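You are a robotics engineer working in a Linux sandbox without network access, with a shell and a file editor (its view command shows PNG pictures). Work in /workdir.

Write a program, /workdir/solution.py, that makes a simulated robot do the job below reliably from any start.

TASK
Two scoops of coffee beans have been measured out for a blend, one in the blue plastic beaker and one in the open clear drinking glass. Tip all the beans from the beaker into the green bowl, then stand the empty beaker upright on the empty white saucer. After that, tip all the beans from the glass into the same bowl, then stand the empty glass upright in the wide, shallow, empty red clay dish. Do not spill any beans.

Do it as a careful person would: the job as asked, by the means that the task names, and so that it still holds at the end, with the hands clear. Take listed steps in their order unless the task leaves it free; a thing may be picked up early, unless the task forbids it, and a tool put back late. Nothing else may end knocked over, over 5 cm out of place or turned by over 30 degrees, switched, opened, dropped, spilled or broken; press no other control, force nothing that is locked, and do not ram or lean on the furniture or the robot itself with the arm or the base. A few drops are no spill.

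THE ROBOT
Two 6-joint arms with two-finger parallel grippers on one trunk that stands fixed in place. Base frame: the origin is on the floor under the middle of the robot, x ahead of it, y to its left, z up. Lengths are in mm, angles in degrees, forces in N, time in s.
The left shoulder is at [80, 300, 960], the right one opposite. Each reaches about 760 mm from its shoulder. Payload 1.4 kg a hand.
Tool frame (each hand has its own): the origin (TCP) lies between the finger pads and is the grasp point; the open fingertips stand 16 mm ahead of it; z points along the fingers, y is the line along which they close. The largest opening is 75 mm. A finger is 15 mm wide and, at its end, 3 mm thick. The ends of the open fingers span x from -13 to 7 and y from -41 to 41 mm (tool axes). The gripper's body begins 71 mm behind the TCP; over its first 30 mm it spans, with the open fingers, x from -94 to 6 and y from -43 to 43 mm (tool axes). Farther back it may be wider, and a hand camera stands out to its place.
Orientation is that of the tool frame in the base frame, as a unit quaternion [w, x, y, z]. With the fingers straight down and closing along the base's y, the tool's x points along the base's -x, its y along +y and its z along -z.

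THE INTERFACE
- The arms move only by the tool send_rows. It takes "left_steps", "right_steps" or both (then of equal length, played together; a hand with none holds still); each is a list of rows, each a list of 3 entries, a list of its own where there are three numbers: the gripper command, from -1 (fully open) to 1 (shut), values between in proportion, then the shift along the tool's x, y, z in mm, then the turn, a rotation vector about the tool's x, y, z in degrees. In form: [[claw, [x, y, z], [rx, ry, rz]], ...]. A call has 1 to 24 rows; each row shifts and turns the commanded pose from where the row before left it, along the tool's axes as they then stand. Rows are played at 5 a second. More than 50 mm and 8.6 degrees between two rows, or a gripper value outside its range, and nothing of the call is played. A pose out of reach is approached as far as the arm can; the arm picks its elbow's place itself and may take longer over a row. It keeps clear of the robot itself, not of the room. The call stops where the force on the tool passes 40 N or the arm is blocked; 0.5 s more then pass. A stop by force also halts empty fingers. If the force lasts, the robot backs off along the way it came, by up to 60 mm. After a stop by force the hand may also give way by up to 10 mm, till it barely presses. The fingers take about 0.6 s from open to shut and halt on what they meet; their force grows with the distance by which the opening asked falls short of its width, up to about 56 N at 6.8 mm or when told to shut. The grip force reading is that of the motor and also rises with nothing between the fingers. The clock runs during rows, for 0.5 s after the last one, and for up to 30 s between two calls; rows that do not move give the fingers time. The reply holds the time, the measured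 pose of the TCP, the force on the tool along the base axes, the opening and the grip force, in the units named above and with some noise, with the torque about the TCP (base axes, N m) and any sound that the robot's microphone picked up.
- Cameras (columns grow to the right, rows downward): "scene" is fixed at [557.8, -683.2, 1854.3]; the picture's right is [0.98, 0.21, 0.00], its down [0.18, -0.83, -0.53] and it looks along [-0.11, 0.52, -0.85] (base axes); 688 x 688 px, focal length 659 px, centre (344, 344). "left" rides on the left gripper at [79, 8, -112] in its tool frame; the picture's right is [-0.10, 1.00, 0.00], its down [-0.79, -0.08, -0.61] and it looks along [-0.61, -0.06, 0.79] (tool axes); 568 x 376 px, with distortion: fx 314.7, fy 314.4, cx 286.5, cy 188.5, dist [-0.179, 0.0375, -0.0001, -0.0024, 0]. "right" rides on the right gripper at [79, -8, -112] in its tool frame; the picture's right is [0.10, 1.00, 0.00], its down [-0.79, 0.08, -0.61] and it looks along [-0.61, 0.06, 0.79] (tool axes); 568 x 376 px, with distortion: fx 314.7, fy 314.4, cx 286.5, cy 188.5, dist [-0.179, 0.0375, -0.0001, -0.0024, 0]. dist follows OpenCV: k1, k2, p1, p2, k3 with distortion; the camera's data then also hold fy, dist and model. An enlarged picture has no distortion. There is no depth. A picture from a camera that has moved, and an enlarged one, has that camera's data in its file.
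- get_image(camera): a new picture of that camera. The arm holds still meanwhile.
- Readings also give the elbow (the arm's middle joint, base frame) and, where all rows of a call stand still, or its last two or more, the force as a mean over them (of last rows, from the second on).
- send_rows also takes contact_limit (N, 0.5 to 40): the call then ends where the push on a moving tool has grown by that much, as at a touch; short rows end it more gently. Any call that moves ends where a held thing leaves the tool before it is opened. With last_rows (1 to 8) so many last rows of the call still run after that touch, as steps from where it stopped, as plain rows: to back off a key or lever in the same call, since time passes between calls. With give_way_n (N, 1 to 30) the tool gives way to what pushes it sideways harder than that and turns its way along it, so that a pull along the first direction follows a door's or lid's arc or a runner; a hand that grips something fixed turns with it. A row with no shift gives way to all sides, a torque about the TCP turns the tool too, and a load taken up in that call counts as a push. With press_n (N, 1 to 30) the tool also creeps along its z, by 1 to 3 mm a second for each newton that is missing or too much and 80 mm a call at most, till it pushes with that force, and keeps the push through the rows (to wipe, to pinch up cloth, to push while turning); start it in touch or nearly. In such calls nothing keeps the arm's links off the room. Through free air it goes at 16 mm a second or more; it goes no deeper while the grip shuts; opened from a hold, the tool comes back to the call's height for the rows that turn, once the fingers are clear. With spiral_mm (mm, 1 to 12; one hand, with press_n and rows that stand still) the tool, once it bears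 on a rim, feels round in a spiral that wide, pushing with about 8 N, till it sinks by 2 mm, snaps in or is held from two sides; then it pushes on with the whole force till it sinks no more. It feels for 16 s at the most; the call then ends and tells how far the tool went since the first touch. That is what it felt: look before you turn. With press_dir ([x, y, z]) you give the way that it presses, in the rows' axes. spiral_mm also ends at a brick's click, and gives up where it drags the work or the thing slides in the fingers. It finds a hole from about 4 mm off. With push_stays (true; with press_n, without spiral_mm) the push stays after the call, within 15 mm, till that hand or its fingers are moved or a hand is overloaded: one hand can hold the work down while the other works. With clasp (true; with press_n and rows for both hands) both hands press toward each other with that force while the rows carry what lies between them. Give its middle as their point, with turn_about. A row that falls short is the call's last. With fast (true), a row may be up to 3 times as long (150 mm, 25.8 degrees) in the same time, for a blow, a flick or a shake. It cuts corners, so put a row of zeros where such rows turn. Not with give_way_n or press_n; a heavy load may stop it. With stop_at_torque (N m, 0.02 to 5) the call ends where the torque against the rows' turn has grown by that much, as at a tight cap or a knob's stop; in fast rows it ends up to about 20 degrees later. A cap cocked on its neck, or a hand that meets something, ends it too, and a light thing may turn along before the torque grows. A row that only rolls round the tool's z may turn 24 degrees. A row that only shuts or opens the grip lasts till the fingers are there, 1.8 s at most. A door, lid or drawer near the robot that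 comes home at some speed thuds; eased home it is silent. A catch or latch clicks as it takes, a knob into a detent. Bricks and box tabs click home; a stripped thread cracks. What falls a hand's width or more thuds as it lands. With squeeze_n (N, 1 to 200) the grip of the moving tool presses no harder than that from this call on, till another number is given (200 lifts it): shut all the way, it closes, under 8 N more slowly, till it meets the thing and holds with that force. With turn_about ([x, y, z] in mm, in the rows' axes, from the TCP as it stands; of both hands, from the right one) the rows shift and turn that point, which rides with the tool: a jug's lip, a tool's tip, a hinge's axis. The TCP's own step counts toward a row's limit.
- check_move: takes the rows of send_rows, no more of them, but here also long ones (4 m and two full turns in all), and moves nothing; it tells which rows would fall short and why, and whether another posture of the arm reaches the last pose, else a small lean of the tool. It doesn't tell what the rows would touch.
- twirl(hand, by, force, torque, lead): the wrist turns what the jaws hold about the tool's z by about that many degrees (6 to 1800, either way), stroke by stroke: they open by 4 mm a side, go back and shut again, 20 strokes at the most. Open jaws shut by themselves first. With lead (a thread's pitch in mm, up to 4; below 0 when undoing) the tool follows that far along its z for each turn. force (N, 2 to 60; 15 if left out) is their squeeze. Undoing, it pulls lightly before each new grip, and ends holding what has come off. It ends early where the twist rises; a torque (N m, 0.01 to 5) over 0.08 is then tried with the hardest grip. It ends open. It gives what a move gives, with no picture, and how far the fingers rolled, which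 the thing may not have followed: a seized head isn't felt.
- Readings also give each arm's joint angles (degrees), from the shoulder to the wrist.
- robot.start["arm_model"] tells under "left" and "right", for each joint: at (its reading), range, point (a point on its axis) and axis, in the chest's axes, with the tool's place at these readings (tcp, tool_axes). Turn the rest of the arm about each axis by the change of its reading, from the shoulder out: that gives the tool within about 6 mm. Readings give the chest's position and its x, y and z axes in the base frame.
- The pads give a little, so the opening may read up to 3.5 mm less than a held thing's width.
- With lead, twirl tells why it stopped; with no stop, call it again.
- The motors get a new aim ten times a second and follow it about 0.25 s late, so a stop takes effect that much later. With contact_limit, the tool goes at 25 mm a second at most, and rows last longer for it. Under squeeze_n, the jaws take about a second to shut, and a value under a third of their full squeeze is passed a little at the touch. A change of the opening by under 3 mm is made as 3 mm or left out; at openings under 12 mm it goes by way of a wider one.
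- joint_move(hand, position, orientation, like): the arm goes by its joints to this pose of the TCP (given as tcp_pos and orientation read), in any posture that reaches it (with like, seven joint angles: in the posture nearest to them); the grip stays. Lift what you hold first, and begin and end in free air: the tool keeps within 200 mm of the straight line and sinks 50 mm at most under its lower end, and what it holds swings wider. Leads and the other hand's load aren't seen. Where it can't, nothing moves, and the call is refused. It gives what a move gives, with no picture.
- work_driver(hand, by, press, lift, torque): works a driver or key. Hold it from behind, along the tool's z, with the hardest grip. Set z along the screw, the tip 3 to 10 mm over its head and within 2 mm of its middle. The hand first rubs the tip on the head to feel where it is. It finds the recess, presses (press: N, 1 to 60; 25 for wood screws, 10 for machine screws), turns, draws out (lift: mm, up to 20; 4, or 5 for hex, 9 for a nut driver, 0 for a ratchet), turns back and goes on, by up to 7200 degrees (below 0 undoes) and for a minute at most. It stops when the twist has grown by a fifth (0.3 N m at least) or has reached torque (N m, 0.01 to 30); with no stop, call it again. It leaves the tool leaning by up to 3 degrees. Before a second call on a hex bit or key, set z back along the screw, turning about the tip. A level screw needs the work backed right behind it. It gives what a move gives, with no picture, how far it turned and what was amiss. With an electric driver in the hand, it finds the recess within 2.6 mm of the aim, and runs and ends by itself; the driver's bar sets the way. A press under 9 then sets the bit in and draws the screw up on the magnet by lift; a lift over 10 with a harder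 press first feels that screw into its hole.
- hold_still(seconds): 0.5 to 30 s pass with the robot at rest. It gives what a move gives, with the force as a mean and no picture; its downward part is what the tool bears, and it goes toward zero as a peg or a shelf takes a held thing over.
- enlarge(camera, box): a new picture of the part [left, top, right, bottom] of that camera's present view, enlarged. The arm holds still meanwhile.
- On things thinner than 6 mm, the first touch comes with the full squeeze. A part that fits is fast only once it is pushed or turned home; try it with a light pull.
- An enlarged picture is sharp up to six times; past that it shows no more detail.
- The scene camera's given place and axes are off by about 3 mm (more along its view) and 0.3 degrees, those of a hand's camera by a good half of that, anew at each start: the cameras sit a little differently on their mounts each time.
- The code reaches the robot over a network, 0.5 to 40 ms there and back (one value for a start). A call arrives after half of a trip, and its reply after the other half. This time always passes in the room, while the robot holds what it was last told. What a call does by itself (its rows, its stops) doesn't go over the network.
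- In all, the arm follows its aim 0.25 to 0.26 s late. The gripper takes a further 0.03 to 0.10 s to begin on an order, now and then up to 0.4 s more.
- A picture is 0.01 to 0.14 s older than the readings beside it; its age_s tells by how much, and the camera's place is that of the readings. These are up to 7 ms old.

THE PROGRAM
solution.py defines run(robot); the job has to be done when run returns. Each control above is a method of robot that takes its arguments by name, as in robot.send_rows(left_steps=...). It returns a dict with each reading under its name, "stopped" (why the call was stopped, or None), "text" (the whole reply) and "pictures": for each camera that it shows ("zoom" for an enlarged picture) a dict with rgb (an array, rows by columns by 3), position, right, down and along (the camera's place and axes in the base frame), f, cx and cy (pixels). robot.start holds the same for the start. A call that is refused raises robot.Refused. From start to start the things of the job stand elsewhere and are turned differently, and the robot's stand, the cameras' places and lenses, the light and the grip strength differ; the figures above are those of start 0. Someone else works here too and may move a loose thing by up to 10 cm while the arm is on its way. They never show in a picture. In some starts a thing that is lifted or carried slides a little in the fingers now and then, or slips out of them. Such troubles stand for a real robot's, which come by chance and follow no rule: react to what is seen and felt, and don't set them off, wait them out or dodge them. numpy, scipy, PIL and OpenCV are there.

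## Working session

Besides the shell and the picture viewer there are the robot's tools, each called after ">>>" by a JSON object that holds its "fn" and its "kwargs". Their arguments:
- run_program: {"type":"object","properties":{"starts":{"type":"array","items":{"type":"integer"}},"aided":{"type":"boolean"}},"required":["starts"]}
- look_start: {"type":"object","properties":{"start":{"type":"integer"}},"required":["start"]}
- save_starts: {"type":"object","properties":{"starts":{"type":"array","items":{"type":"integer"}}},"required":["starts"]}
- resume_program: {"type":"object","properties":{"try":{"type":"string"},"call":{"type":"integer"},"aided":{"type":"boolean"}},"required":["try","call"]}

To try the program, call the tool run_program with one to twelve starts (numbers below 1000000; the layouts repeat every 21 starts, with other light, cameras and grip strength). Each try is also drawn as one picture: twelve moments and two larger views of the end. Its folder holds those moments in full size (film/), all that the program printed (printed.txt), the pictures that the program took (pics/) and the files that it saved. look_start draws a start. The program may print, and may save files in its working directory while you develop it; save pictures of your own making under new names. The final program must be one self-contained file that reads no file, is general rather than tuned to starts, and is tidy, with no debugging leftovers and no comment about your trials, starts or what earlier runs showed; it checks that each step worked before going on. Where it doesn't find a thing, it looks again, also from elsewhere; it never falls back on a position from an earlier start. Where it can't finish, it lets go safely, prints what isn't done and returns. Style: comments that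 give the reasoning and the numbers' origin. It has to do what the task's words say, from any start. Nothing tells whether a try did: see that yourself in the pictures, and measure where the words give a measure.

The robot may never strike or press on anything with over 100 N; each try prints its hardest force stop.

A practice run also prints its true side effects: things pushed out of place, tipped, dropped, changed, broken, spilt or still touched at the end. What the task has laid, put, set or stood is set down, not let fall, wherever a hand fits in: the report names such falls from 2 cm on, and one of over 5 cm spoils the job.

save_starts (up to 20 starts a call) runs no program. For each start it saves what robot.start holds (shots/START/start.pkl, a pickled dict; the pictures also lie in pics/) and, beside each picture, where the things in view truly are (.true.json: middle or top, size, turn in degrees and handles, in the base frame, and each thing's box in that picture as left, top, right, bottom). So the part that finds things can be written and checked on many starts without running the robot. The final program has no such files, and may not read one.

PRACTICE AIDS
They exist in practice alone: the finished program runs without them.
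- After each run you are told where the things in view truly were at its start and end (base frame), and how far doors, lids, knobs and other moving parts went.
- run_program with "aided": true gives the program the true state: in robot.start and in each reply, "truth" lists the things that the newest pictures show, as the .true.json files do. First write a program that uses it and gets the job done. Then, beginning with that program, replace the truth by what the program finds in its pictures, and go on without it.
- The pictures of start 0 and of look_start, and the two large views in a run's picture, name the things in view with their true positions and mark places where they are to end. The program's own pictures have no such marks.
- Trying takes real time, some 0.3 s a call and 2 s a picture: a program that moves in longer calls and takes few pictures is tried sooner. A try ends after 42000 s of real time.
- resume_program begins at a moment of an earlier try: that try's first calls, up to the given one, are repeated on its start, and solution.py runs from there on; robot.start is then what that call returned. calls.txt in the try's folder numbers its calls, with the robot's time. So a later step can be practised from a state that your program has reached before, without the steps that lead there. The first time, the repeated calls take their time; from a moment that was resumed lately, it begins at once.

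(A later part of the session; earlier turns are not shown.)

```bash
cd /workdir && cat src/c_arm.py src/d_scene.py
```

```text
# ---------------------------------------------------------------- the arms

JOINTS = [0, 1, 3, 4, 5, 6]  # the third of the seven listed joints is a dummy
SHOULDER = np.array([0.0, 1, 0, 0, 0, 0])
OPEN, SHUT = -1.0, 1.0
CRUISE = COUNTER + 125  # above the tallest things within reach: the cups and a jar of 108 mm

# A cup in the hand: its foot in the tool frame, and the hand's pitch at which it is upright.
Held = namedtuple('Held', 'cup foot pitch')


def hand_balls(opening):
    """The gripper as balls (x, y, z, radius) in the tool frame, measured in pictures of it."""
    tip, knee, horn, heel = (-2, 3, 10, 6), (-52, 13, -38, 9), (-86, 18, -64, 10), (-3, 18, -63, 10)
    finger = np.vstack([np.linspace(a, b, 6) for a, b in
                        ((tip, heel), (tip, knee), (knee, horn), (heel, horn), (heel, knee))])
    finger[:, 1] += opening / 2
    slide = grid([-80, -56, -32, -8], [-30, -10, 10, 30], [-76], [15])
    motor = grid([-44], [0], [-105, -130, -155], [31])
    stalk = grid([0, 20, 40, 60], [0], [-116], [12])
    camera = grid([87], [-8, 8], [-122], [18])
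    return np.vstack([finger, finger * [1, -1, 1, 1], slide, motor, stalk, camera])


class Chain:
    """An arm's nominal kinematics. Both directions take whole arrays of postures or poses."""

    def __init__(self, start, side):
        model = start['arm_model'][side]
        chest, origin = np.array(start['chest axes']), np.array(start['chest position'])
        self.at = np.array(model['at'])[JOINTS]
        self.low, self.high = np.array(model['range'])[JOINTS].T
        self.points = np.array(model['point'])[JOINTS] @ chest + origin
        self.axes = unit(np.array(model['axis'])[JOINTS] @ chest)
        self.tcp = np.array(model['tcp']) @ chest + origin
        self.R = Rotation.from_matrix((np.array(model['tool_axes']) @ chest).T).as_matrix()
        # The last two axes cross in the wrist point.
        self.wrist = self.points[5] + self.axes[5] * ((self.points[4] - self.points[5]) @ self.axes[5])

    def forward(self, q):
        """The TCP, the tool's axes and the joints' places."""
        R, shift, places = np.eye(3), np.zeros(q.shape[:-1] + (3,)), []
        for i, (point, axis) in enumerate(zip(self.points, self.axes)):
            places.append(apply(R, point) + shift)
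            R = R @ about(axis, q[..., i] - self.at[i])
            shift = places[-1] - apply(R, point)
        return apply(R, self.tcp) + shift, R @ self.R, np.stack(places, -2)

    def inverse(self, p, R):
        """The elbow-up posture; the elbow comes out straight where the pose is too far away."""
        base, shoulder, elbow, knuckle = self.points[:4]
        hinge, last = self.axes[1], self.axes[5] * np.sign(self.axes[5] @ self.R[:, 2])
        turn = R @ self.R.T
        wrist = p + apply(turn, self.wrist - self.tcp)
        swing = angle_about(self.axes[0], self.wrist - base, wrist - base)
        undo = about(self.axes[0], -swing)
        wrist, turn = base + apply(undo, wrist - base), undo @ turn
        pitch = angle_about(hinge, last, apply(turn, last))
        span = wrist - apply(about(hinge, pitch), self.wrist - knuckle) - shoulder
        upper, fore = np.linalg.norm(elbow - shoulder), np.linalg.norm(knuckle - elbow)
        bend = np.arccos(np.clip(((span ** 2).sum(-1) - upper ** 2 - fore ** 2) / (2 * upper * fore), -1, 1))
        lift = (angle_about(hinge, elbow - shoulder, span)
                - np.degrees(np.arctan2(fore * np.sin(bend), upper + fore * np.cos(bend))))
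        bend = np.degrees(bend) - angle_about(hinge, elbow - shoulder, knuckle - elbow)
        turn = about(hinge, -pitch) @ turn
        yaw = angle_about(self.axes[4], last, apply(turn, last))
        turn = about(self.axes[4], -yaw) @ turn
        roll = angle_about(self.axes[5], self.R[:, 0], apply(turn, self.R[:, 0]))
        return self.at + np.stack([swing, lift, bend, pitch - lift - bend, yaw, roll], -1)


class Arm:
    """One arm: what its readings truly mean, and its moves. Postures are joint readings; poses
    are true ones."""
    # What is calibrated, with its usual value and spread as measured with the hands' cameras:
    # six joint offsets, a shift and a tilt of the whole arm, the sag of two wrist joints under
    # a level hand, and a shift and a turn of the camera on its mount.
    USUAL = np.r_[np.zeros(11), 1.1, 0.5, np.zeros(6)]
    SPREAD = np.array([0.5, 0.5, 0.5, 4, 4, 4, 20, 10, 10, 0.5, 0.5, 0.4, 0.3, 1.7, 1.7, 1.7, 0.17, 0.17, 0.17])
    # How far each joint trails its command through friction, a little under what the readings show.
    FRICTION = np.array([0.15, 0.45, 0.4, 0.25, 0.2, 0.15])
    LEFT_OVER = np.diag([0.8, 0.8, 0.8, 0.15, 0.15, 0.15]) ** 2  # what this model leaves unexplained

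    def __init__(self, robot, side):
        self.robot, self.side = robot, side
        self.chain = Chain(robot.start, side)
        self.reading = robot.start
        self.claw, self.held = OPEN, None
        self.goal = self.q  # the posture that is wanted
        self.droop = np.zeros(6)  # how far the load holds each joint short of its command
        self.sense = np.zeros(6)  # the way that each joint last went
        self.errors = self.USUAL.copy()
        self.sightings = []
        self.aim = self.chain.forward(self.q)[:2]  # the pose last commanded, as it would be read
        camera = View(robot.start['pictures'][side])
        self.mount = (camera.p - self.aim[0]) @ self.aim[1], self.aim[1].T @ camera.R

    @property
    def q(self):
        return np.array(self.reading[self.side + '_joint angles'])[JOINTS]

    @property
    def opening(self):
        return self.reading[self.side + '_opening']

    def _sag(self, q, errors):
        """The hand's weight bends the two wrist joints by its lever about each."""
        _, R, places = self.chain.forward(q)
        hinge = apply(about(self.chain.axes[0], q[..., 0] - self.chain.at[0]), self.chain.axes[1])
        yaw_axis = apply(R @ self.chain.R.T @ about(self.chain.axes[5], self.chain.at[5] - q[..., 5]),
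                         self.chain.axes[4])
        moment = np.cross(UP, R[..., 2])
        sag = np.zeros(q.shape)
        sag[..., 3] = errors[11] * (moment * hinge).sum(-1)
        sag[..., 4] = errors[12] * (moment * yaw_axis).sum(-1)
        return sag

    def pose(self, q=None, errors=None):
        """The true TCP, tool axes and joint places in a posture (the present one by default)."""
        q = self.q if q is None else q
        errors = self.errors if errors is None else errors
        p, R, places = self.chain.forward(q + errors[:6] + self._sag(q, errors))
        tilt, base = rot([*errors[9:11], 0]), self.chain.points[0]
        shift = base - tilt @ base + errors[6:9]
        return p @ tilt.T + shift, tilt @ R, places @ tilt.T + shift

    def posture(self, p, R):
        """The posture that truly gives a pose, and its slack to the arm's limits in degrees."""
        tilt, base = rot([*self.errors[9:11], 0]), self.chain.points[0]
        q = self.chain.inverse((p - base - self.errors[6:9]) @ tilt + base, tilt.T @ R) - self.errors[:6]
        q = q - self._sag(q, self.errors)
        slack = np.minimum(q - self.chain.low, self.chain.high - q).min(-1)
        # The elbow is straight at 14 degrees, and near that a millimetre of reach costs it degrees.
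        elbow = np.minimum(q[..., 2], self.chain.inverse(p, R)[..., 2] + 5)
        return q, np.minimum(slack, (elbow - 28) / 2.5)

    def body(self, q):
        """The centres and radii of balls that cover the wrist, the hand and what it holds."""
        p, R, places = self.pose(q)
        balls = hand_balls(self.opening if self.held else 75)
        if self.held:
            cup, foot, pitch = self.held
            spots = np.vstack([rings(*cup.profile), 30 * UP, 58 * UP])
            radii = np.r_[np.ones(len(spots) - 2), 29, 31]
            balls = np.vstack([balls, np.c_[foot + spots @ hand_axes(0, pitch), radii]])
        centres = p[..., None, :] + balls[:, :3] @ np.swapaxes(R, -1, -2)
        return np.concatenate([centres, places[..., 3:, :]], -2), np.r_[balls[:, 3], 42, 42, 36]

    def shadow(self):
        """Balls that cover the whole arm as it stands."""
        centres, radii = self.body(self.q)
        places = self.pose()[2]
        links = np.linspace(places[1:5], places[2:6], 8).reshape(-1, 3)
        return np.vstack([centres, links]), np.r_[radii, np.tile([50, 60, 45, 40], 8)]

    def _camera(self, q, errors):
        p, R, _ = self.pose(q, errors)
        return p + apply(R, self.mount[0] + errors[13:16]), R @ rot(errors[16:19]) @ self.mount[1]

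    def place_view(self, view):
        """A picture of this hand's camera, put at the camera's true pose."""
        return view.placed(*self._camera(self.q, self.errors))

    def look(self, counter):
        """A new picture of this hand's camera. Where it shows enough granite, the calibration is
        renewed with it."""
        view = View(self.robot.get_image(camera=self.side)['pictures'][self.side])
        # Uncalibrated, the picture is up to 12 degrees or 70 pixels from where it is expected.
        located = counter.locate(self.place_view(view), 20 if self.sightings else 75)
        if located:
            was = self.place_view(view); log('  sight', self.side, self.q, 'innov', located[0].p - was.p, rotvec(located[0].R @ was.R.T), 'sd', np.sqrt(np.diag(located[1])))  #DBG
            weight = np.linalg.inv(np.linalg.cholesky(located[1] + self.LEFT_OVER))
            self.sightings.append((self.q, located[0].p, located[0].R, weight))
            q, seen_p, seen_R, weights = map(np.array, zip(*self.sightings))

            def misfit(errors):
                p, R = self._camera(q, errors)
                off = np.hstack([seen_p - p, rotvec(seen_R @ R.transpose(0, 2, 1))])
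                return np.r_[apply(weights, off).ravel(), (errors - self.USUAL) / self.SPREAD]

            self.errors = least_squares(misfit, self.errors, x_scale=self.SPREAD, loss='soft_l1', f_scale=3).x
        else: log('  sight', self.side, self.q, 'FAILED')  #DBG
        return self.place_view(view)

    def _send(self, postures, **options):
        """Command postures, one a row. Each is aimed past by what friction and load will take."""
        for first in range(0, len(postures), 24):
            rows = []
            for q in postures[first:first + 24]:
                self.sense = np.clip(self.sense + (q - self.goal) / 0.1, -1, 1)
                command = q + self.droop + self.FRICTION * self.sense
                p, R, _ = self.chain.forward(np.clip(command, self.chain.low + 0.5, self.chain.high - 0.5))
                rows.append([self.claw, ((p - self.aim[0]) @ self.aim[1]).tolist(),
                             rotvec(self.aim[1].T @ R).tolist()])
                self.goal, self.aim = q, (p, R)
            self.reading = self.robot.send_rows(**{self.side + '_steps': rows}, **options)
            log('   ', self.side[0], 't', self.reading['clock'], 'n', len(rows), 'at', self.pose()[0], 'miss', self.pose()[0] - self.pose(self.goal)[0], self.q - self.goal, 'q', self.q, 'droop', self.droop, 'F', self.reading[self.side + '_ft_force'], 'op', self.opening, self.reading['stopped'] or '', [l for l in self.reading['text'].split('\n') if not l.startswith(('left_', 'right_', 'chest', 'clock', 'left joints', 'right joints'))] or '')  #DBG
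            if self.held and self.opening < 40:  # the cups are at least 54 mm wide
                name, self.held, self.droop = self.held.cup.name, None, np.zeros(6)
                why = f'the {name} slipped out of the fingers'
            else:
                why = self.reading['stopped']
            if self.reading['stopped']:
                self.goal, self.aim = self.q, self.chain.forward(self.q)[:2]
            if why:
                raise Setback(why)

    def play(self, postures, mm=22.0, degrees=6.0):
        """Go through postures by the joints, by at most so many mm and degrees a row."""
        q = np.vstack([self.goal, postures])
        q = np.vstack([np.linspace(a, b, 10, endpoint=False) for a, b in zip(q, q[1:])] + [q[-1]])
        p, R, _ = self.chain.forward(q)
        cost = np.maximum(np.linalg.norm(np.diff(p, axis=0), axis=1) / mm,
                          np.linalg.norm(rotvec(R[1:] @ R[:-1].transpose(0, 2, 1)), axis=1) / degrees)
        along = np.r_[0, np.cumsum(cost + 1e-9)]
        # Shorter rows at both ends keep the soft arm from swinging.
        rows = np.cumsum(np.r_[0.3, 0.7, np.ones(max(0, int(np.ceil(along[-1])) - 2)), 0.7, 0.3])
        self._send(np.column_stack([np.interp(rows * along[-1] / rows[-1], along, joint) for joint in q.T]))

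    def settle(self, rounds=3):
        """Learn the droop from what the joints still lack, and make up for it."""
        for _ in range(rounds):
            lack = self.goal - self.q
            lack[abs(lack) < [0.12, 0.2, 0.2, 0.3, 0.25, 0.4]] = 0  # about 1.5 mm at the cup
            if not lack.any():
                return
            # A joint that has to turn back gets most of what it lacks with the friction's change.
            self.droop = self.droop + lack * np.where(lack * self.sense < 0, 0.6, 0.9)
            self.sense = np.where(lack, np.sign(lack), self.sense)
            if abs(self.droop).max() > 7:  # twice what the full glass causes
                self.droop = self.droop - lack
                raise Setback('the arm bears on something')
            self._send([self.goal])

    def line(self, p, R, mm=8.0):
        """Go straight to a pose."""
        p0, R0, _ = self.pose(self.goal)
        part = np.linspace(0, 1, 9)[1:, None]
        self.play(self.posture(p0 + part * (p - p0), rot(part * rotvec(R @ R0.T)) @ R0)[0], mm)

    def lifted(self, q, mm):
        """A posture with the hand raised by the shoulder alone. That is always within reach, and
        as the shoulder is level with the cups, the hand goes straight up and down there."""
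        p, _, places = self.pose(q)
        return q - SHOULDER * np.degrees(mm / np.linalg.norm(p - places[1]))

    def cruising(self, q):
        """A posture lifted until the hand and its cup are above everything on the counter."""
        options = self.lifted(q, np.arange(0, 250, 5)[:, None])
        centres, radii = self.body(options)
        return options[np.minimum((centres[..., 2] - radii).min(-1), CRUISE).argmax()]

    def travel(self, q):
        """Rise, and cross to above a posture."""
        self.play([self.cruising(on_way) for on_way in np.linspace(self.goal, q, 10)])

    def grip(self, claw, **options):
        self.claw = claw
        self._send([self.goal] * 3, **options)


# ---------------------------------------------------------------- keeping track of the things

class Scene:
    """Where the things stand. An eye is a camera's name with its present view."""
    # The counter as far as the arms reach, and the middles of four pictures that cover it.
    AREA = grid(np.arange(390, 820, 3.0), np.arange(-570, 500, 3.0), [COUNTER])
    TILES = grid([600], [-440, -180, 80, 340], [COUNTER])

    def __init__(self, robot, arms):
        self.robot, self.arms = robot, arms
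        self.overhead = 'scene', View(robot.get_image(camera='scene')['pictures']['scene'])
        self.counter = CounterMap([self.overhead[1]] + [self.zoom(self.overhead, tile, 260) for tile in self.TILES])
        self.places = {}  # the foot of each thing that stands
        self.emptied = set()
        self.doubted = set()

    def zoom(self, eye, point, half):
        """An enlarged picture that reaches half mm to each side of a point."""
        name, view = eye
        half = int(min(half * view.scale(point), view.size.min() / 2))
        u, v = np.clip(view.project(point), half, view.size - half).astype(int).tolist()
        zoom = View(self.robot.enlarge(camera=name, box=[u - half, v - half, u + half, v + half])['pictures']['zoom'])
        return zoom if eye is self.overhead else self.arms[name].place_view(zoom)

    def clues(self, view, thing, place):
        """A picture's clues to a thing, without what the arms and other things cover."""
        free = np.ones(view.rgb.shape[:2], np.float32)
        for arm in self.arms.values():
            for centre, radius in zip(*arm.shadow()):
                if (centre - view.p) @ view.R[:, 2] > max(3 * radius, 60):  # not those around the lens
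                    cv2.circle(free, view.project(centre).astype(int).tolist(),
                               int((radius + 3) * view.scale(centre)), 0, -1)
        for other, foot in self.places.items():
            nearer = np.linalg.norm(foot - view.p) < np.linalg.norm(place - view.p)
            stacked = np.linalg.norm(foot - place) < 40
            if other is not thing and (other.height > thing.height if stacked else nearer):
                cv2.fillConvexPoly(free, cv2.convexHull(view.project(foot + rings(*other.profile)).astype(np.int32)), 0)
        return Clues(view, place, free)

    def _close_look(self, eye, thing, place):
        return self.clues(self.zoom(eye, place + thing.height / 2 * UP, 110), thing, place)

    def _standing_height(self, thing, feet):
        """Put placings on the floor of the saucer or the dish where they lie within one."""
        feet = feet.copy()
        for seat in {SAUCER, DISH} & set(self.places) - {thing}:
            feet[np.linalg.norm(feet - self.places[seat], axis=-1) < seat.radius - 20, 2] += seat.floor
        return feet

    def search(self, eye, thing, near=None):
        """Look for a thing on the whole counter, or near a place. True if it was found."""
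        self.places.pop(thing, None)
        colour = thing.mark if thing in self.emptied else thing.colour
        area = self.AREA if near is None else self.AREA[np.linalg.norm(self.AREA - near, axis=1) < 130]
        area, hints = self._standing_height(thing, area), [np.zeros((1, 4))]
        for middle in self.TILES if near is None else [near]:
            if not eye[1].inside(eye[1].project(area[np.linalg.norm(area - middle, axis=1) < 130])).any():
                continue
            clues = self.clues(self.zoom(eye, middle, 240), thing, middle)
            feet = area[clues.view.inside(clues.view.project(area))]
            share = clues.colour_share(feet, *colour)
            feet, share = feet[share > 0.5], share[share > 0.5]
            borne, seen = clues.edge_support(thing, feet, UP, 1.3)
            hints.append(np.c_[feet, share * borne / np.maximum(seen, 300)])
        hints, best = np.vstack(hints), 0.42  # the right things rate 0.5 or more, look-alikes under 0.4
        for _ in range(5):
            *hint, strength = hints[hints[:, 3].argmax()]
            if strength < 0.2 or best > 0.7:
                break
            hints[np.linalg.norm(hints[:, :3] - hint, axis=1) < 40, 3] = 0
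            clues = self._close_look(eye, thing, np.array(hint))
            foot, borne, seen = clues.fit(thing, np.array(hint), 8)
            rating = borne / max(seen, 250) * np.sqrt(clues.colour_share(foot, *colour)
                                                      * clues.colour_share(foot, *thing.mark))
            log('  search', eye[0], thing.name, foot, 'hint', strength, 'edge', borne / max(seen, 1), seen, 'rating', rating)  #DBG
            if rating > best:
                best, self.places[thing] = rating, foot
        return thing in self.places

    def in_place(self, thing, hand_view=None):
        """Whether a thing still stands where it stood; None if no camera can tell."""
        place = self.places[thing]
        looks = [(self._close_look(self.overhead, thing, place), 3.5)]
        if hand_view:  # it judges distance less well
            looks.append((self.clues(hand_view, thing, place), 8))
        for clues, tolerance in looks:
            foot, borne, seen = clues.fit(thing, place, 14)
            log('  check', thing.name, tolerance, foot - place, 'edge', borne / max(seen, 1), seen)  #DBG
            # Chance edges bear out up to a third of a whole outline, and more of a short piece.
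            if borne > 0.33 * seen + 45:
                return np.linalg.norm(foot - place) < tolerance
            if seen > 200 and borne < 0.3 * seen:
                return False
        return None

    def verify(self, things, target=None, hand_view=None):
        """Make sure that nobody has moved things. A target that cannot be seen counts as moved, but
        only once: if it has stayed put, it will be just as hidden the next time."""
        for thing in things:
            stands = self.in_place(thing, hand_view if thing is target else None)
            if stands is None and thing is target and thing not in self.doubted:
                self.doubted.add(thing)
                raise Setback(f'the {thing.name} is out of sight')
            if stands is not None and not stands:
                raise Setback(f'the {thing.name} has been moved')


def hold_seen(arm, view):
    """How the cup sits in the hand, by the hand's camera. The flat fingers centre it, so it can
    only slide in their plane and swivel between them."""
    cup, foot, pitch = arm.held
    p, R, _ = arm.pose()
    clues = Clues(view.placed((view.p - p) @ R, R.T @ view.R), np.zeros(3), np.ones(view.rgb.shape[:2], np.float32))
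    coarse = grid(np.arange(-14, 27, 2.0), [0], np.arange(-12, 21, 2.0), np.arange(-24, 25, 2.0))
    fine = grid(*[np.arange(-1.5, 1.6, 0.5)] * 4)
    for changes, soft in (coarse, 1.2), (fine, 0.6):
        feet = foot @ about(np.array([0.0, 1.0, 0.0]), changes[:, 3]) + changes[:, :3]
        borne, seen = clues.edge_support(cup, feet, UP @ hand_axes(0, pitch + changes[:, 3]), soft)
        # It takes clearly better edges to believe in a change.
        rating = borne / (seen + 50) - 0.01 * np.minimum(np.linalg.norm(changes, axis=1), 8)
        best = rating.argmax()
        foot, pitch = feet[best], pitch + changes[best, 3]
    log('  hold', cup.name, foot, pitch, 'rating', rating[best], 'was', arm.held.foot, arm.held.pitch)  #DBG
    return Held(cup, foot * [1, 0, 1], pitch) if rating[best] > 0.3 else arm.held
```

```bash
cd /workdir && cat src/e_plan.py src/f_job.py src/dbg.py; cat dev/env.py dev/vz.py
```

```text
# ---------------------------------------------------------------- planning

STAND_OFF = 65.0  # this far back the fingertips pass the cup's rim by 20 mm
# Beans begin to fall at a tilt of 85 degrees and the last ones slide out by 122.
TILTS = np.r_[45:105:10, 105:136:5]
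FLOW = np.interp(TILTS, [65, 95, 115, 135], [0, 1, 0.6, 0.1])


def rise_needed(arm, q, places, floor, margin):
    """How far the hand must rise from each posture to clear a level and the things by a margin."""
    centres, radii = arm.body(q)
    reach = radii + margin
    level = np.broadcast_to(floor + reach, centres.shape[:-1])
    for thing, foot in places.items():
        gap = np.maximum(np.linalg.norm(centres[..., :2] - foot[:2], axis=-1) - thing.radius, 0)
        over = foot[2] + thing.height + np.sqrt(np.maximum(reach ** 2 - gap ** 2, 0))
        level = np.where(gap < reach, np.maximum(level, over), level)
    return (level - centres[..., 2]).max(-1)


def strain(slack):
    """A cost that keeps the joints off their limits, where they could not make up for the droop."""
    return np.where(slack > 1, np.maximum(7 - slack, 0) ** 2 / 3, np.inf)


def backed_off(p, R, distance):
    """The TCP drawn back from a cup, and a little up."""
    return p - distance * heading(azimuth_of(R[..., 2])) + distance / 6 * UP


def plan_reach(arm, foot, holds, places):
    """The hand's pose for taking or leaving a cup that stands at foot. holds lists ways of
    holding it, each with a cost. Straight out from the shoulder the arm is most exact."""
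    probe = copy.copy(arm)
    probe.held = None
    turns = np.arange(-70, 71, 5)
    azimuths = azimuth_of(foot - arm.pose()[2][0]) + turns
    plans = []
    for cost, hold in holds:
        R = hand_axes(azimuths, hold.pitch)
        p = foot - R @ hold.foot
        q, slack = arm.posture(backed_off(p, R, np.linspace(0, STAND_OFF, 5)[:, None, None]), R)
        cost = cost + abs(turns) / 10 + strain(slack.min(0))
        for margin, penalty in (4, np.inf), (8, 10), (12, 4), (16, 1.5):
            cost[rise_needed(probe, q, places, COUNTER, margin).max(0) > 0] += penalty
        plans += zip(cost, p, R)
    cost, p, R = min(plans, key=lambda plan: plan[0])
    log('  reach', foot, 'cost', cost, 'turn', azimuth_of(R[:, 2]) - azimuths[14], 'pitch', np.degrees(np.arcsin(-R[2, 2])), 'height', p[2] - foot[2])  #DBG
    if np.isinf(cost):
        raise Trouble(f'the hand has no room for the {holds[0][1].cup.name} at {foot[:2].round()}')
    return p, R


def plan_pour(arm, places):
    """A posture for each of the TILTS, with the cup's lip over the bowl.

    Free at each tilt are the hand's heading, the side of the cup that the beans leave by (spout;
    0 is the front), and a small pull toward the shoulder. The cheapest smooth sequence is taken."""
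    cup, foot, pitch = arm.held
    outward = azimuth_of(places[BOWL] - arm.pose()[2][0])
    spouts = np.arange(25, 96, 5)
    turn, spout, pull = grid(np.arange(-100, 101, 5), np.r_[-spouts, spouts], [0, 10, 20]).T
    way, level = heading(outward + turn + spout), hand_axes(outward + turn, pitch)
    to_lip = level @ foot + cup.height * UP + cup.radius * way
    totals, paths, plans = np.zeros(1), arm.goal[None, None], []
    info = np.zeros((1, 1, 5))  #DBG
    for tilt, flow in zip(TILTS, FLOW):
        tip = rot(tilt * np.cross(UP, way))
        # The beans fly up to 45 mm, so the lip stays half of that short of the bowl's middle.
        lip = places[BOWL] - 22 * way - np.outer(pull + max(0, 75 - tilt), heading(outward))
        p, R = lip + BOWL.height * UP - apply(tip, to_lip), tip @ level
        rise = np.full(len(p), 30.0)
        for _ in range(2):  # the wrist's posture changes as it rises
            q, slack = arm.posture(p + np.outer(rise, UP), R)
            # At 60 mm the hand also passes over the crockery that is no part of the job.
            rise[slack > -10] += rise_needed(arm, q[slack > -10], places, COUNTER + 60, 12)
        q, slack = arm.posture(p + np.outer(rise, UP), R)
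        # Beyond a spout of 45 degrees the beans begin to run over the lower finger.
        cost = strain(slack) + flow * (rise / 10 + (np.maximum(abs(spout) - 45, 0) / 10) ** 2 + (pull / 12) ** 2)
        _i = np.c_[turn, spout, pull, rise, slack][np.isfinite(cost)]  #DBG
        q, cost = q[np.isfinite(cost)], cost[np.isfinite(cost)]
        if not len(q):
            break
        steps = cdist(q, paths[:, -1]) / 8
        links = totals + (steps / 4 if tilt == TILTS[0] else steps ** 2)
        totals = cost + links.min(1)
        paths = np.concatenate([paths[links.argmin(1)], q[:, None]], 1)
        info = np.concatenate([info[links.argmin(1)], _i[:, None]], 1)  #DBG
        if tilt >= 110:  # over a far bowl it is better to stop short and leave more to shaking
            plans.append((totals.min() + np.interp(tilt, [110, 115, 120, 135], [90, 50, 28, 0]), paths[totals.argmin(), 1:]))
            plans[-1] += (info[totals.argmin(), 1:],)  #DBG
    if not plans:
        raise Trouble('the bowl is out of reach')
    _c, _q, _i = min(plans, key=lambda plan: plan[0]); log('  pour', _c, 'to', TILTS[len(_q) - 1], 'step', cdist(_q, _q).diagonal(1).max().round(), *[n + ' ' + ','.join('%d' % x for x in v) for n, v in zip(('turn', 'spout', 'pull', 'rise', 'slack'), _i[[0, 4, 6, min(8, len(_i) - 1), -1]].T)])  #DBG
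    return min(plans, key=lambda plan: plan[0])[1]


def plan_showing(arm, eye):
    """A posture near the present one in which a camera at eye looks into the held cup, or None."""
    cup, foot, pitch = arm.held
    p, R, places = arm.pose()
    turn, back = grid(np.arange(-180, 180, 5), [0, 60, 120]).T
    where = (p + R @ foot) * [1, 1, 0] + (CRUISE + 25) * UP - np.outer(back, heading(azimuth_of(p - places[0])))
    sight = unit(eye - where)
    # Tipped a little farther, it shows the corner in which the last beans would lie.
    R = rot(unit(np.cross(UP, sight)) * (angle_between(UP, sight)[:, None] + 4)) @ hand_axes(turn, pitch)
    q, slack = arm.posture(where - R @ foot, R)
    # The gripper's slide covers the back of the cup's mouth.
    covered = np.maximum(angle_between(heading(turn), sight * [1, 1, 0]) - 60, 0)
    cost = strain(slack) + covered / 5 + np.linalg.norm(q - arm.goal, axis=1) / 20
    return q[cost.argmin()] if np.isfinite(cost.min()) else None


# ---------------------------------------------------------------- the job

# Ways to take a cup: cost, the hand's pitch, and the TCP's height on the cup. The flatter the hand,
# the freer the cup's mouth is of the fingers, but the camera below must clear what lies there.
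GRASPS = (0, 24, 62), (2, 27, 64), (4, 33, 66), (9, 42, 66), (5, 19, 70)
SQUEEZE = 25  # N: holds the full glass level, and leaves the plastic beaker round
TRIES = 6


class Job:
    def __init__(self, robot):
        self.robot = robot
        self.arms = {side: Arm(robot, side) for side in ('left', 'right')}
        self.scene = None
        self.seated = set()

    # ---- looking

    @staticmethod
    def posture_at(arm, p, azimuth, pitch, roll=0):
        """The posture for a pose that is given for the left hand and mirrored for the right."""
        sign = 1 if arm.side == 'left' else -1
        return arm.posture(np.multiply(p, [1.0, sign, 1]), hand_axes(sign * azimuth, pitch) @ rot([0, 0, sign * roll]))[0]

    def park(self, arm, azimuth=55):
        """Fold the arm and swing it outward, out of the scene camera's sight lines."""
        q = self.posture_at(arm, [60, 300, 1045] + 225 * heading(azimuth), azimuth, 42)
        if abs(arm.cruising(q) - arm.goal).max() > 3:
            arm.travel(q)

    def calibrate(self, arm):
        """Sight the granite with the wrist rolled both ways, which tells the joints' errors from
        the camera's. The later poses are spares for when glare spoils a sighting."""
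        for pose in (([430, 250, 1090], -8, 55), ([540, 170, 1150], -15, 20, 85), ([520, 250, 1150], 10, 20, -85),
                     ([420, 120, 1100], -30, 55), ([430, 330, 1100], 10, 55, -40), ([400, 50, 1120], -20, 45, 40)):
            if len(arm.sightings) < 3:
                arm.travel(self.posture_at(arm, *pose))
                arm.look(self.scene.counter)
        if not arm.sightings:
            raise Trouble(f'the {arm.side} hand cannot find its bearings')

    def find(self, thing):
        """Look near where it was, then everywhere, then with the arms elsewhere, then from the hands."""
        scene, last = self.scene, self.scene.places.get(thing)
        if last is not None and scene.search(scene.overhead, thing, last):
            return
        for azimuth in 55, 0:
            for arm in self.arms.values():
                self.park(arm, azimuth)
            if scene.search(scene.overhead, thing):
                return
        for arm in self.arms.values():
            if arm.held:
                continue
            self.calibrate(arm)
            for azimuth in -45, -20, 5:
                if thing not in scene.places:
                    arm.travel(self.posture_at(arm, [60, 300, 1060] + 350 * heading(azimuth), azimuth, 68))
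                    scene.search((arm.side, arm.look(scene.counter)), thing)
            self.park(arm)
            if thing in scene.places:
                return
        raise Trouble(f'no upright {thing.name} is to be seen')

    def survey(self):
        """With the arms out of the way, bring the places of all things up to date."""
        for arm in self.arms.values():
            self.park(arm)
        in_hand = [arm.held.cup for arm in self.arms.values() if arm.held]
        for thing in THINGS:
            if thing not in in_hand and not (thing in self.scene.places and self.scene.in_place(thing)):
                self.find(thing)
        log('PLACES', {t.name: p.round(1).tolist() for t, p in self.scene.places.items()})  #DBG

    def steady_look(self, arm):
        arm.settle()
        view = arm.look(self.scene.counter); keep(self, arm, "hand", view); return view  #DBG
        return arm.look(self.scene.counter)

    def has_slid(self, arm, view):
        """Note how the cup sits in the hand now. True if plans made before no longer hold."""
        before, arm.held = arm.held, hold_seen(arm, view)
        return np.linalg.norm(arm.held.foot - before.foot) > 3 or abs(arm.held.pitch - before.pitch) > 3

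    # ---- the steps

    def take(self, arm, cup):
        scene = self.scene
        self.calibrate(arm)
        foot, others = scene.places[cup], {thing: at for thing, at in scene.places.items() if thing is not cup}
        # The TCP stays 5 mm short of the cup's axis, which still leaves the pads well across it.
        holds = [(cost, Held(cup, np.array([5, 0, -height]) @ hand_axes(0, pitch), pitch))
                 for cost, pitch, height in GRASPS]
        p, R = plan_reach(arm, foot, holds, others)
        q = arm.posture(backed_off(p, R, STAND_OFF), R)[0]
        arm.travel(q)
        scene.verify(scene.places)
        arm.play([q], mm=14)
        scene.verify([cup], cup, self.steady_look(arm))
        for distance in 28, 0:  # at 28 mm the fingers still have 10 mm to spare on each side
            arm.line(backed_off(p, R, distance), R)
            scene.verify([cup], cup, self.steady_look(arm))
        state(self, arm, cup, 'in')  #DBG
        arm.grip(SHUT, squeeze_n=SQUEEZE)
        if not 2 * cup.radius - 10 < arm.opening < 2 * cup.radius + 1:
            raise Setback(f'the fingers missed the {cup.name}')
        p, R, _ = arm.pose()
        arm.held = Held(cup, (foot - p) @ R * [1, 0, 1], np.degrees(np.arcsin(-R[2, 2])))
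        del scene.places[cup]
        arm.play([arm.lifted(arm.goal, 30)], mm=6)
        self.has_slid(arm, self.steady_look(arm))
        state(self, arm, cup, 'lifted')  #DBG

    def pour(self, arm):
        scene, cup = self.scene, arm.held.cup
        for _ in range(TRIES):
            path = plan_pour(arm, scene.places)
            arm.travel(path[0])
            arm.settle(1)
            scene.verify(scene.places)
            arm.play(path[:3], mm=12, degrees=4)  # to 65 degrees, where no bean moves yet
            view = self.steady_look(arm)
            scene.verify([BOWL], BOWL, view)
            if not self.has_slid(arm, view):
                break
        else:
            raise Setback(f'the {cup.name} keeps sliding')
        for q in path[3:]:
            arm.play([q], mm=6, degrees=1.5)  # slowly, so that the beans trickle rather than rush
            arm.settle(1)
            state(self, arm, cup, 'tilt')  #DBG
        self.shake(arm)
        state(self, arm, cup, 'shaken'); arm.look(scene.counter)  #DBG
        arm.play(path[::-1], mm=14, degrees=5)

    @staticmethod
    def shake(arm):
        """Jog the tipped cup along its axis by 8 mm; that does as much as 10 more degrees of tilt."""
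        q = arm.goal
        p, R, _ = arm.pose(q)
        drawn_up = arm.posture(p - 8 * R @ (UP @ hand_axes(0, arm.held.pitch)), R)[0]
        arm._send([drawn_up, q] * 5 + [q] * 4)

    def looks_empty(self, arm):
        scene = self.scene
        q = plan_showing(arm, scene.overhead[1].p)
        log('show', q)
        if q is not None:
            arm.travel(q)
            arm.settle()
            p, R, _ = arm.pose()
            view = scene.zoom(scene.overhead, p + R @ arm.held.foot, 110)
            keep(self, arm, 'show', view)  #DBG
        return True

    def set_down(self, arm, foot, seat=None):
        scene, cup = self.scene, arm.held.cup
        for _ in range(TRIES):
            # Should the cup have swivelled so far that the camera would land first, it may be set
            # down leaning a little: it rocks upright from 25 degrees and more.
            holds = [(lean * 3, arm.held._replace(pitch=arm.held.pitch + lean)) for lean in (0, 3, 6, 10)]
            p, R = plan_reach(arm, foot, holds, scene.places)
            arm.travel(arm.posture(p, R)[0])
            scene.verify(scene.places)
            for height in 55, 14:  # above the dish's rim, and just above the floor
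                arm.play([arm.lifted(arm.posture(p, R)[0], height)], mm=10)
                view = self.steady_look(arm)
                scene.verify([seat] if seat else [], seat, view)
                if self.has_slid(arm, view):
                    break
            else:
                break
        else:
            raise Setback(f'the {cup.name} keeps sliding')
        state(self, arm, cup, 'hover')  #DBG
        # The forces are too rough to feel the landing, but the hand stops following its command.
        q = arm.posture(p, R)[0]
        for height in range(8, -21, -4):
            arm.play([arm.lifted(q, height)], mm=3)
            if arm.pose()[0][2] - arm.pose(arm.goal)[0][2] > 5:
                break
        if abs(arm.pose()[0][2] - p[2]) > 10:
            raise Setback(f'the {cup.name} did not land where it should')
        arm.goal, arm.droop, arm.sense = arm.q, np.zeros(6), np.zeros(6)  # neither carry nor press
        arm.grip(SHUT)
        state(self, arm, cup, 'down')  #DBG
        scene.places[cup], arm.held = foot, None
        self.let_go(arm)

    @staticmethod
    def let_go(arm):
        """Open the hand and draw it back from around whatever stands between the fingers."""
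        arm.grip(OPEN)
        p, R, _ = arm.pose()
        if p[2] < CRUISE:
            arm.line(backed_off(p, R, STAND_OFF), R)

    def serve(self, arm, cup, seat):
        """Empty a cup and stand it on its seat. After a setback, look afresh and go on from there."""
        scene = self.scene
        for _ in range(TRIES):
            try:
                self.survey()
                if cup in scene.emptied and not arm.held and np.linalg.norm(scene.places[cup] - scene.places[seat]) < 15:
                    self.seated.add(cup)
                    return
                if not arm.held:
                    self.take(arm, cup)
                if cup not in scene.emptied:
                    self.pour(arm)
                    if not self.looks_empty(arm):
                        raise Setback(f'beans are left in the {cup.name}')
                    scene.emptied.add(cup)
                self.set_down(arm, scene.places[seat] + seat.floor * UP, seat)
            except Setback as setback:
                print(f'Looking again: {setback}.')
                log('SETBACK', setback)  #DBG
                if not arm.held:
                    self.let_go(arm)
        raise Trouble(f'too many setbacks with the {cup.name}')

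    def run(self):
        for arm in self.arms.values():
            # The hands start beside the counter's front edge and below its top.
            p, R, _ = arm.pose()
            arm.line(p + [-40, 0, 80], R, mm=20)
            arm.play([self.posture_at(arm, [290, 300, 1040], 0, 45)])
            self.park(arm)
        self.scene = Scene(self.robot, self.arms)
        self.serve(self.arms['left'], BEAKER, SAUCER)
        self.serve(self.arms['right'], GLASS, DISH)


def run(robot):
    job = Job(robot)
    try:
        job.run()
    except Trouble as trouble:
        print(trouble)
    finish(job)  #DBG

import time, pickle  #DBG
np.set_printoptions(precision=1, suppress=True, linewidth=250)  #DBG
def log(*a):  #DBG
    with open('log.txt', 'a') as f: print(*[round(float(x), 2) if isinstance(x, (float, np.floating)) else x for x in a], file=f)  #DBG
REC = []  #DBG
def keep(job, arm, tag, view):  #DBG
    d = dict(view.__dict__); d['rgb'] = cv2.imencode('.jpg', d['rgb'][..., ::-1], [cv2.IMWRITE_JPEG_QUALITY, 97])[1]  #DBG
    with open('rec.pkl', 'ab') as f: pickle.dump(dict(tag=tag, side=arm.side, view=d, pose=arm.pose(), opening=arm.opening, held=arm.held and (arm.held.cup.name, arm.held.foot, arm.held.pitch), shadow=arm.shadow(), places={t.name: p for t, p in job.scene.places.items()}), f)  #DBG
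def state(job, arm, cup, tag):  #DBG
    p, R, _ = arm.pose(); sc = job.scene.overhead[1]; P = job.scene.places[BOWL] + 70 * UP if tag in ('tilt', 'shaken') else p - 30 * UP  #DBG
    if 'truth' not in job.robot.start and tag != 'shaken': return  #DBG
    half = int(170 * sc.scale(P)); u, v = np.clip(sc.project(P), half, 688 - half).astype(int).tolist()  #DBG
    r = job.robot.enlarge(camera='scene', box=[u - half, v - half, u + half, v + half]); keep(job, arm, tag, View(r['pictures']['zoom']))  #DBG
    T = {t['name']: t for t in r.get('truth', [])}; t = T.get({'beaker': 'tooth mug', 'glass': 'juice glass'}[cup.name])  #DBG
    if t and tag == 'in': state.off = job.scene.places[cup] + 45 * UP - t['centre']  #DBG
    ax = UP @ hand_axes(0, arm.held.pitch) if arm.held else UP @ R  #DBG
    log('STATE', tag, t and ((t['centre'] + getattr(state, 'off', 0) - p) @ R, t['tilt'], t['centre'], t['foot_top_z']), 'believed', arm.held and arm.held.foot + 45 * ax, angle_between(R @ ax, UP), 'bowl', [T['green bowl'][k] for k in ('centre', 'yaw')] if 'green bowl' in T else '')  #DBG
def finish(job):  #DBG
    if not job.scene: return  #DBG
    a = job.arms['left']; S = job.scene  #DBG
    for t in (BEAKER, GLASS, BOWL):  #DBG
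        if t in S.places: keep(job, a, 'end ' + t.name, S.zoom(S.overhead, S.places[t] + 30 * UP, 110))  #DBG
    for tile in S.TILES: keep(job, a, 'end tile', S.zoom(S.overhead, tile, 260))  #DBG
    for a in job.arms.values(): log('errors', a.errors)  #DBG
import json, glob
for _f in sorted(glob.glob('/workdir/src/[a-e]_*.py')):
    exec(compile(open(_f).read(),_f,'exec'))
    if _f.endswith('a_base.py'): exec(open('/workdir/src/dbg.py').read())
def log(*a): print(*[round(float(x), 2) if isinstance(x, (float, np.floating)) else x for x in a])
class Rb:
    def __init__(s,n): s.start=pickle.load(open(f'/workdir/shots/{n}/start.pkl','rb'))
def truth(n):
    j=json.load(open(f'/workdir/shots/{n}/pics/000_scene.true.json'))
    j=j['things'] if isinstance(j,dict) and 'things' in j else j
    return {t['name']:t for t in j}
def loadv(f):
    d=json.load(open(f[:-4]+'.json'));d['rgb']=cv2.imread(f)[...,::-1];return View(d)
NAMES=dict(beaker='tooth mug',glass='juice glass',bowl='green bowl',saucer='saucer',dish='clay dish')
SS=[1,2,3,4,5,6,8,11,13,14,19,22]
def data(s):
    D=json.load(open(f'runs/006_start{s}/data.json'));Z=[loadv(f) for f in sorted(glob.glob(f'runs/006_start{s}/pics/*zoom.png'))]
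    D['tiles']=Z[:4];D['z']=dict(zip(D['tags'][4:],Z[4:]));D['scene']=loadv(sorted(glob.glob(f'runs/006_start{s}/pics/*scene.png'))[-1]);return D
import sys;sys.path.insert(0,'/workdir/dev');from mont import mont
TH={t.name:t for t in THINGS}
def recs(run):
    out=[]
    with open(f'/workdir/runs/{run}/rec.pkl','rb') as f:
        while True:
            try: r=pickle.load(f)
            except EOFError: return out
            v=View.__new__(View);v.__dict__.update(r['view']);v.rgb=np.ascontiguousarray(cv2.imdecode(v.rgb,1)[...,::-1]);r['view']=v;out.append(r)
def drawo(im,v,th,foot,axis,col=(0,255,0),k=1):
    p,t=th.outline(foot[None],axis,v.p)
    for q in v.project(p[0][np.abs(t[0]).sum(1)>0]): cv2.circle(im,tuple((q*k).round().astype(int).tolist()),1,col,-1)
def gam(v,g=.6): return np.ascontiguousarray((255*(v.rgb[...,::-1]/255.)**g).astype(np.uint8))
```

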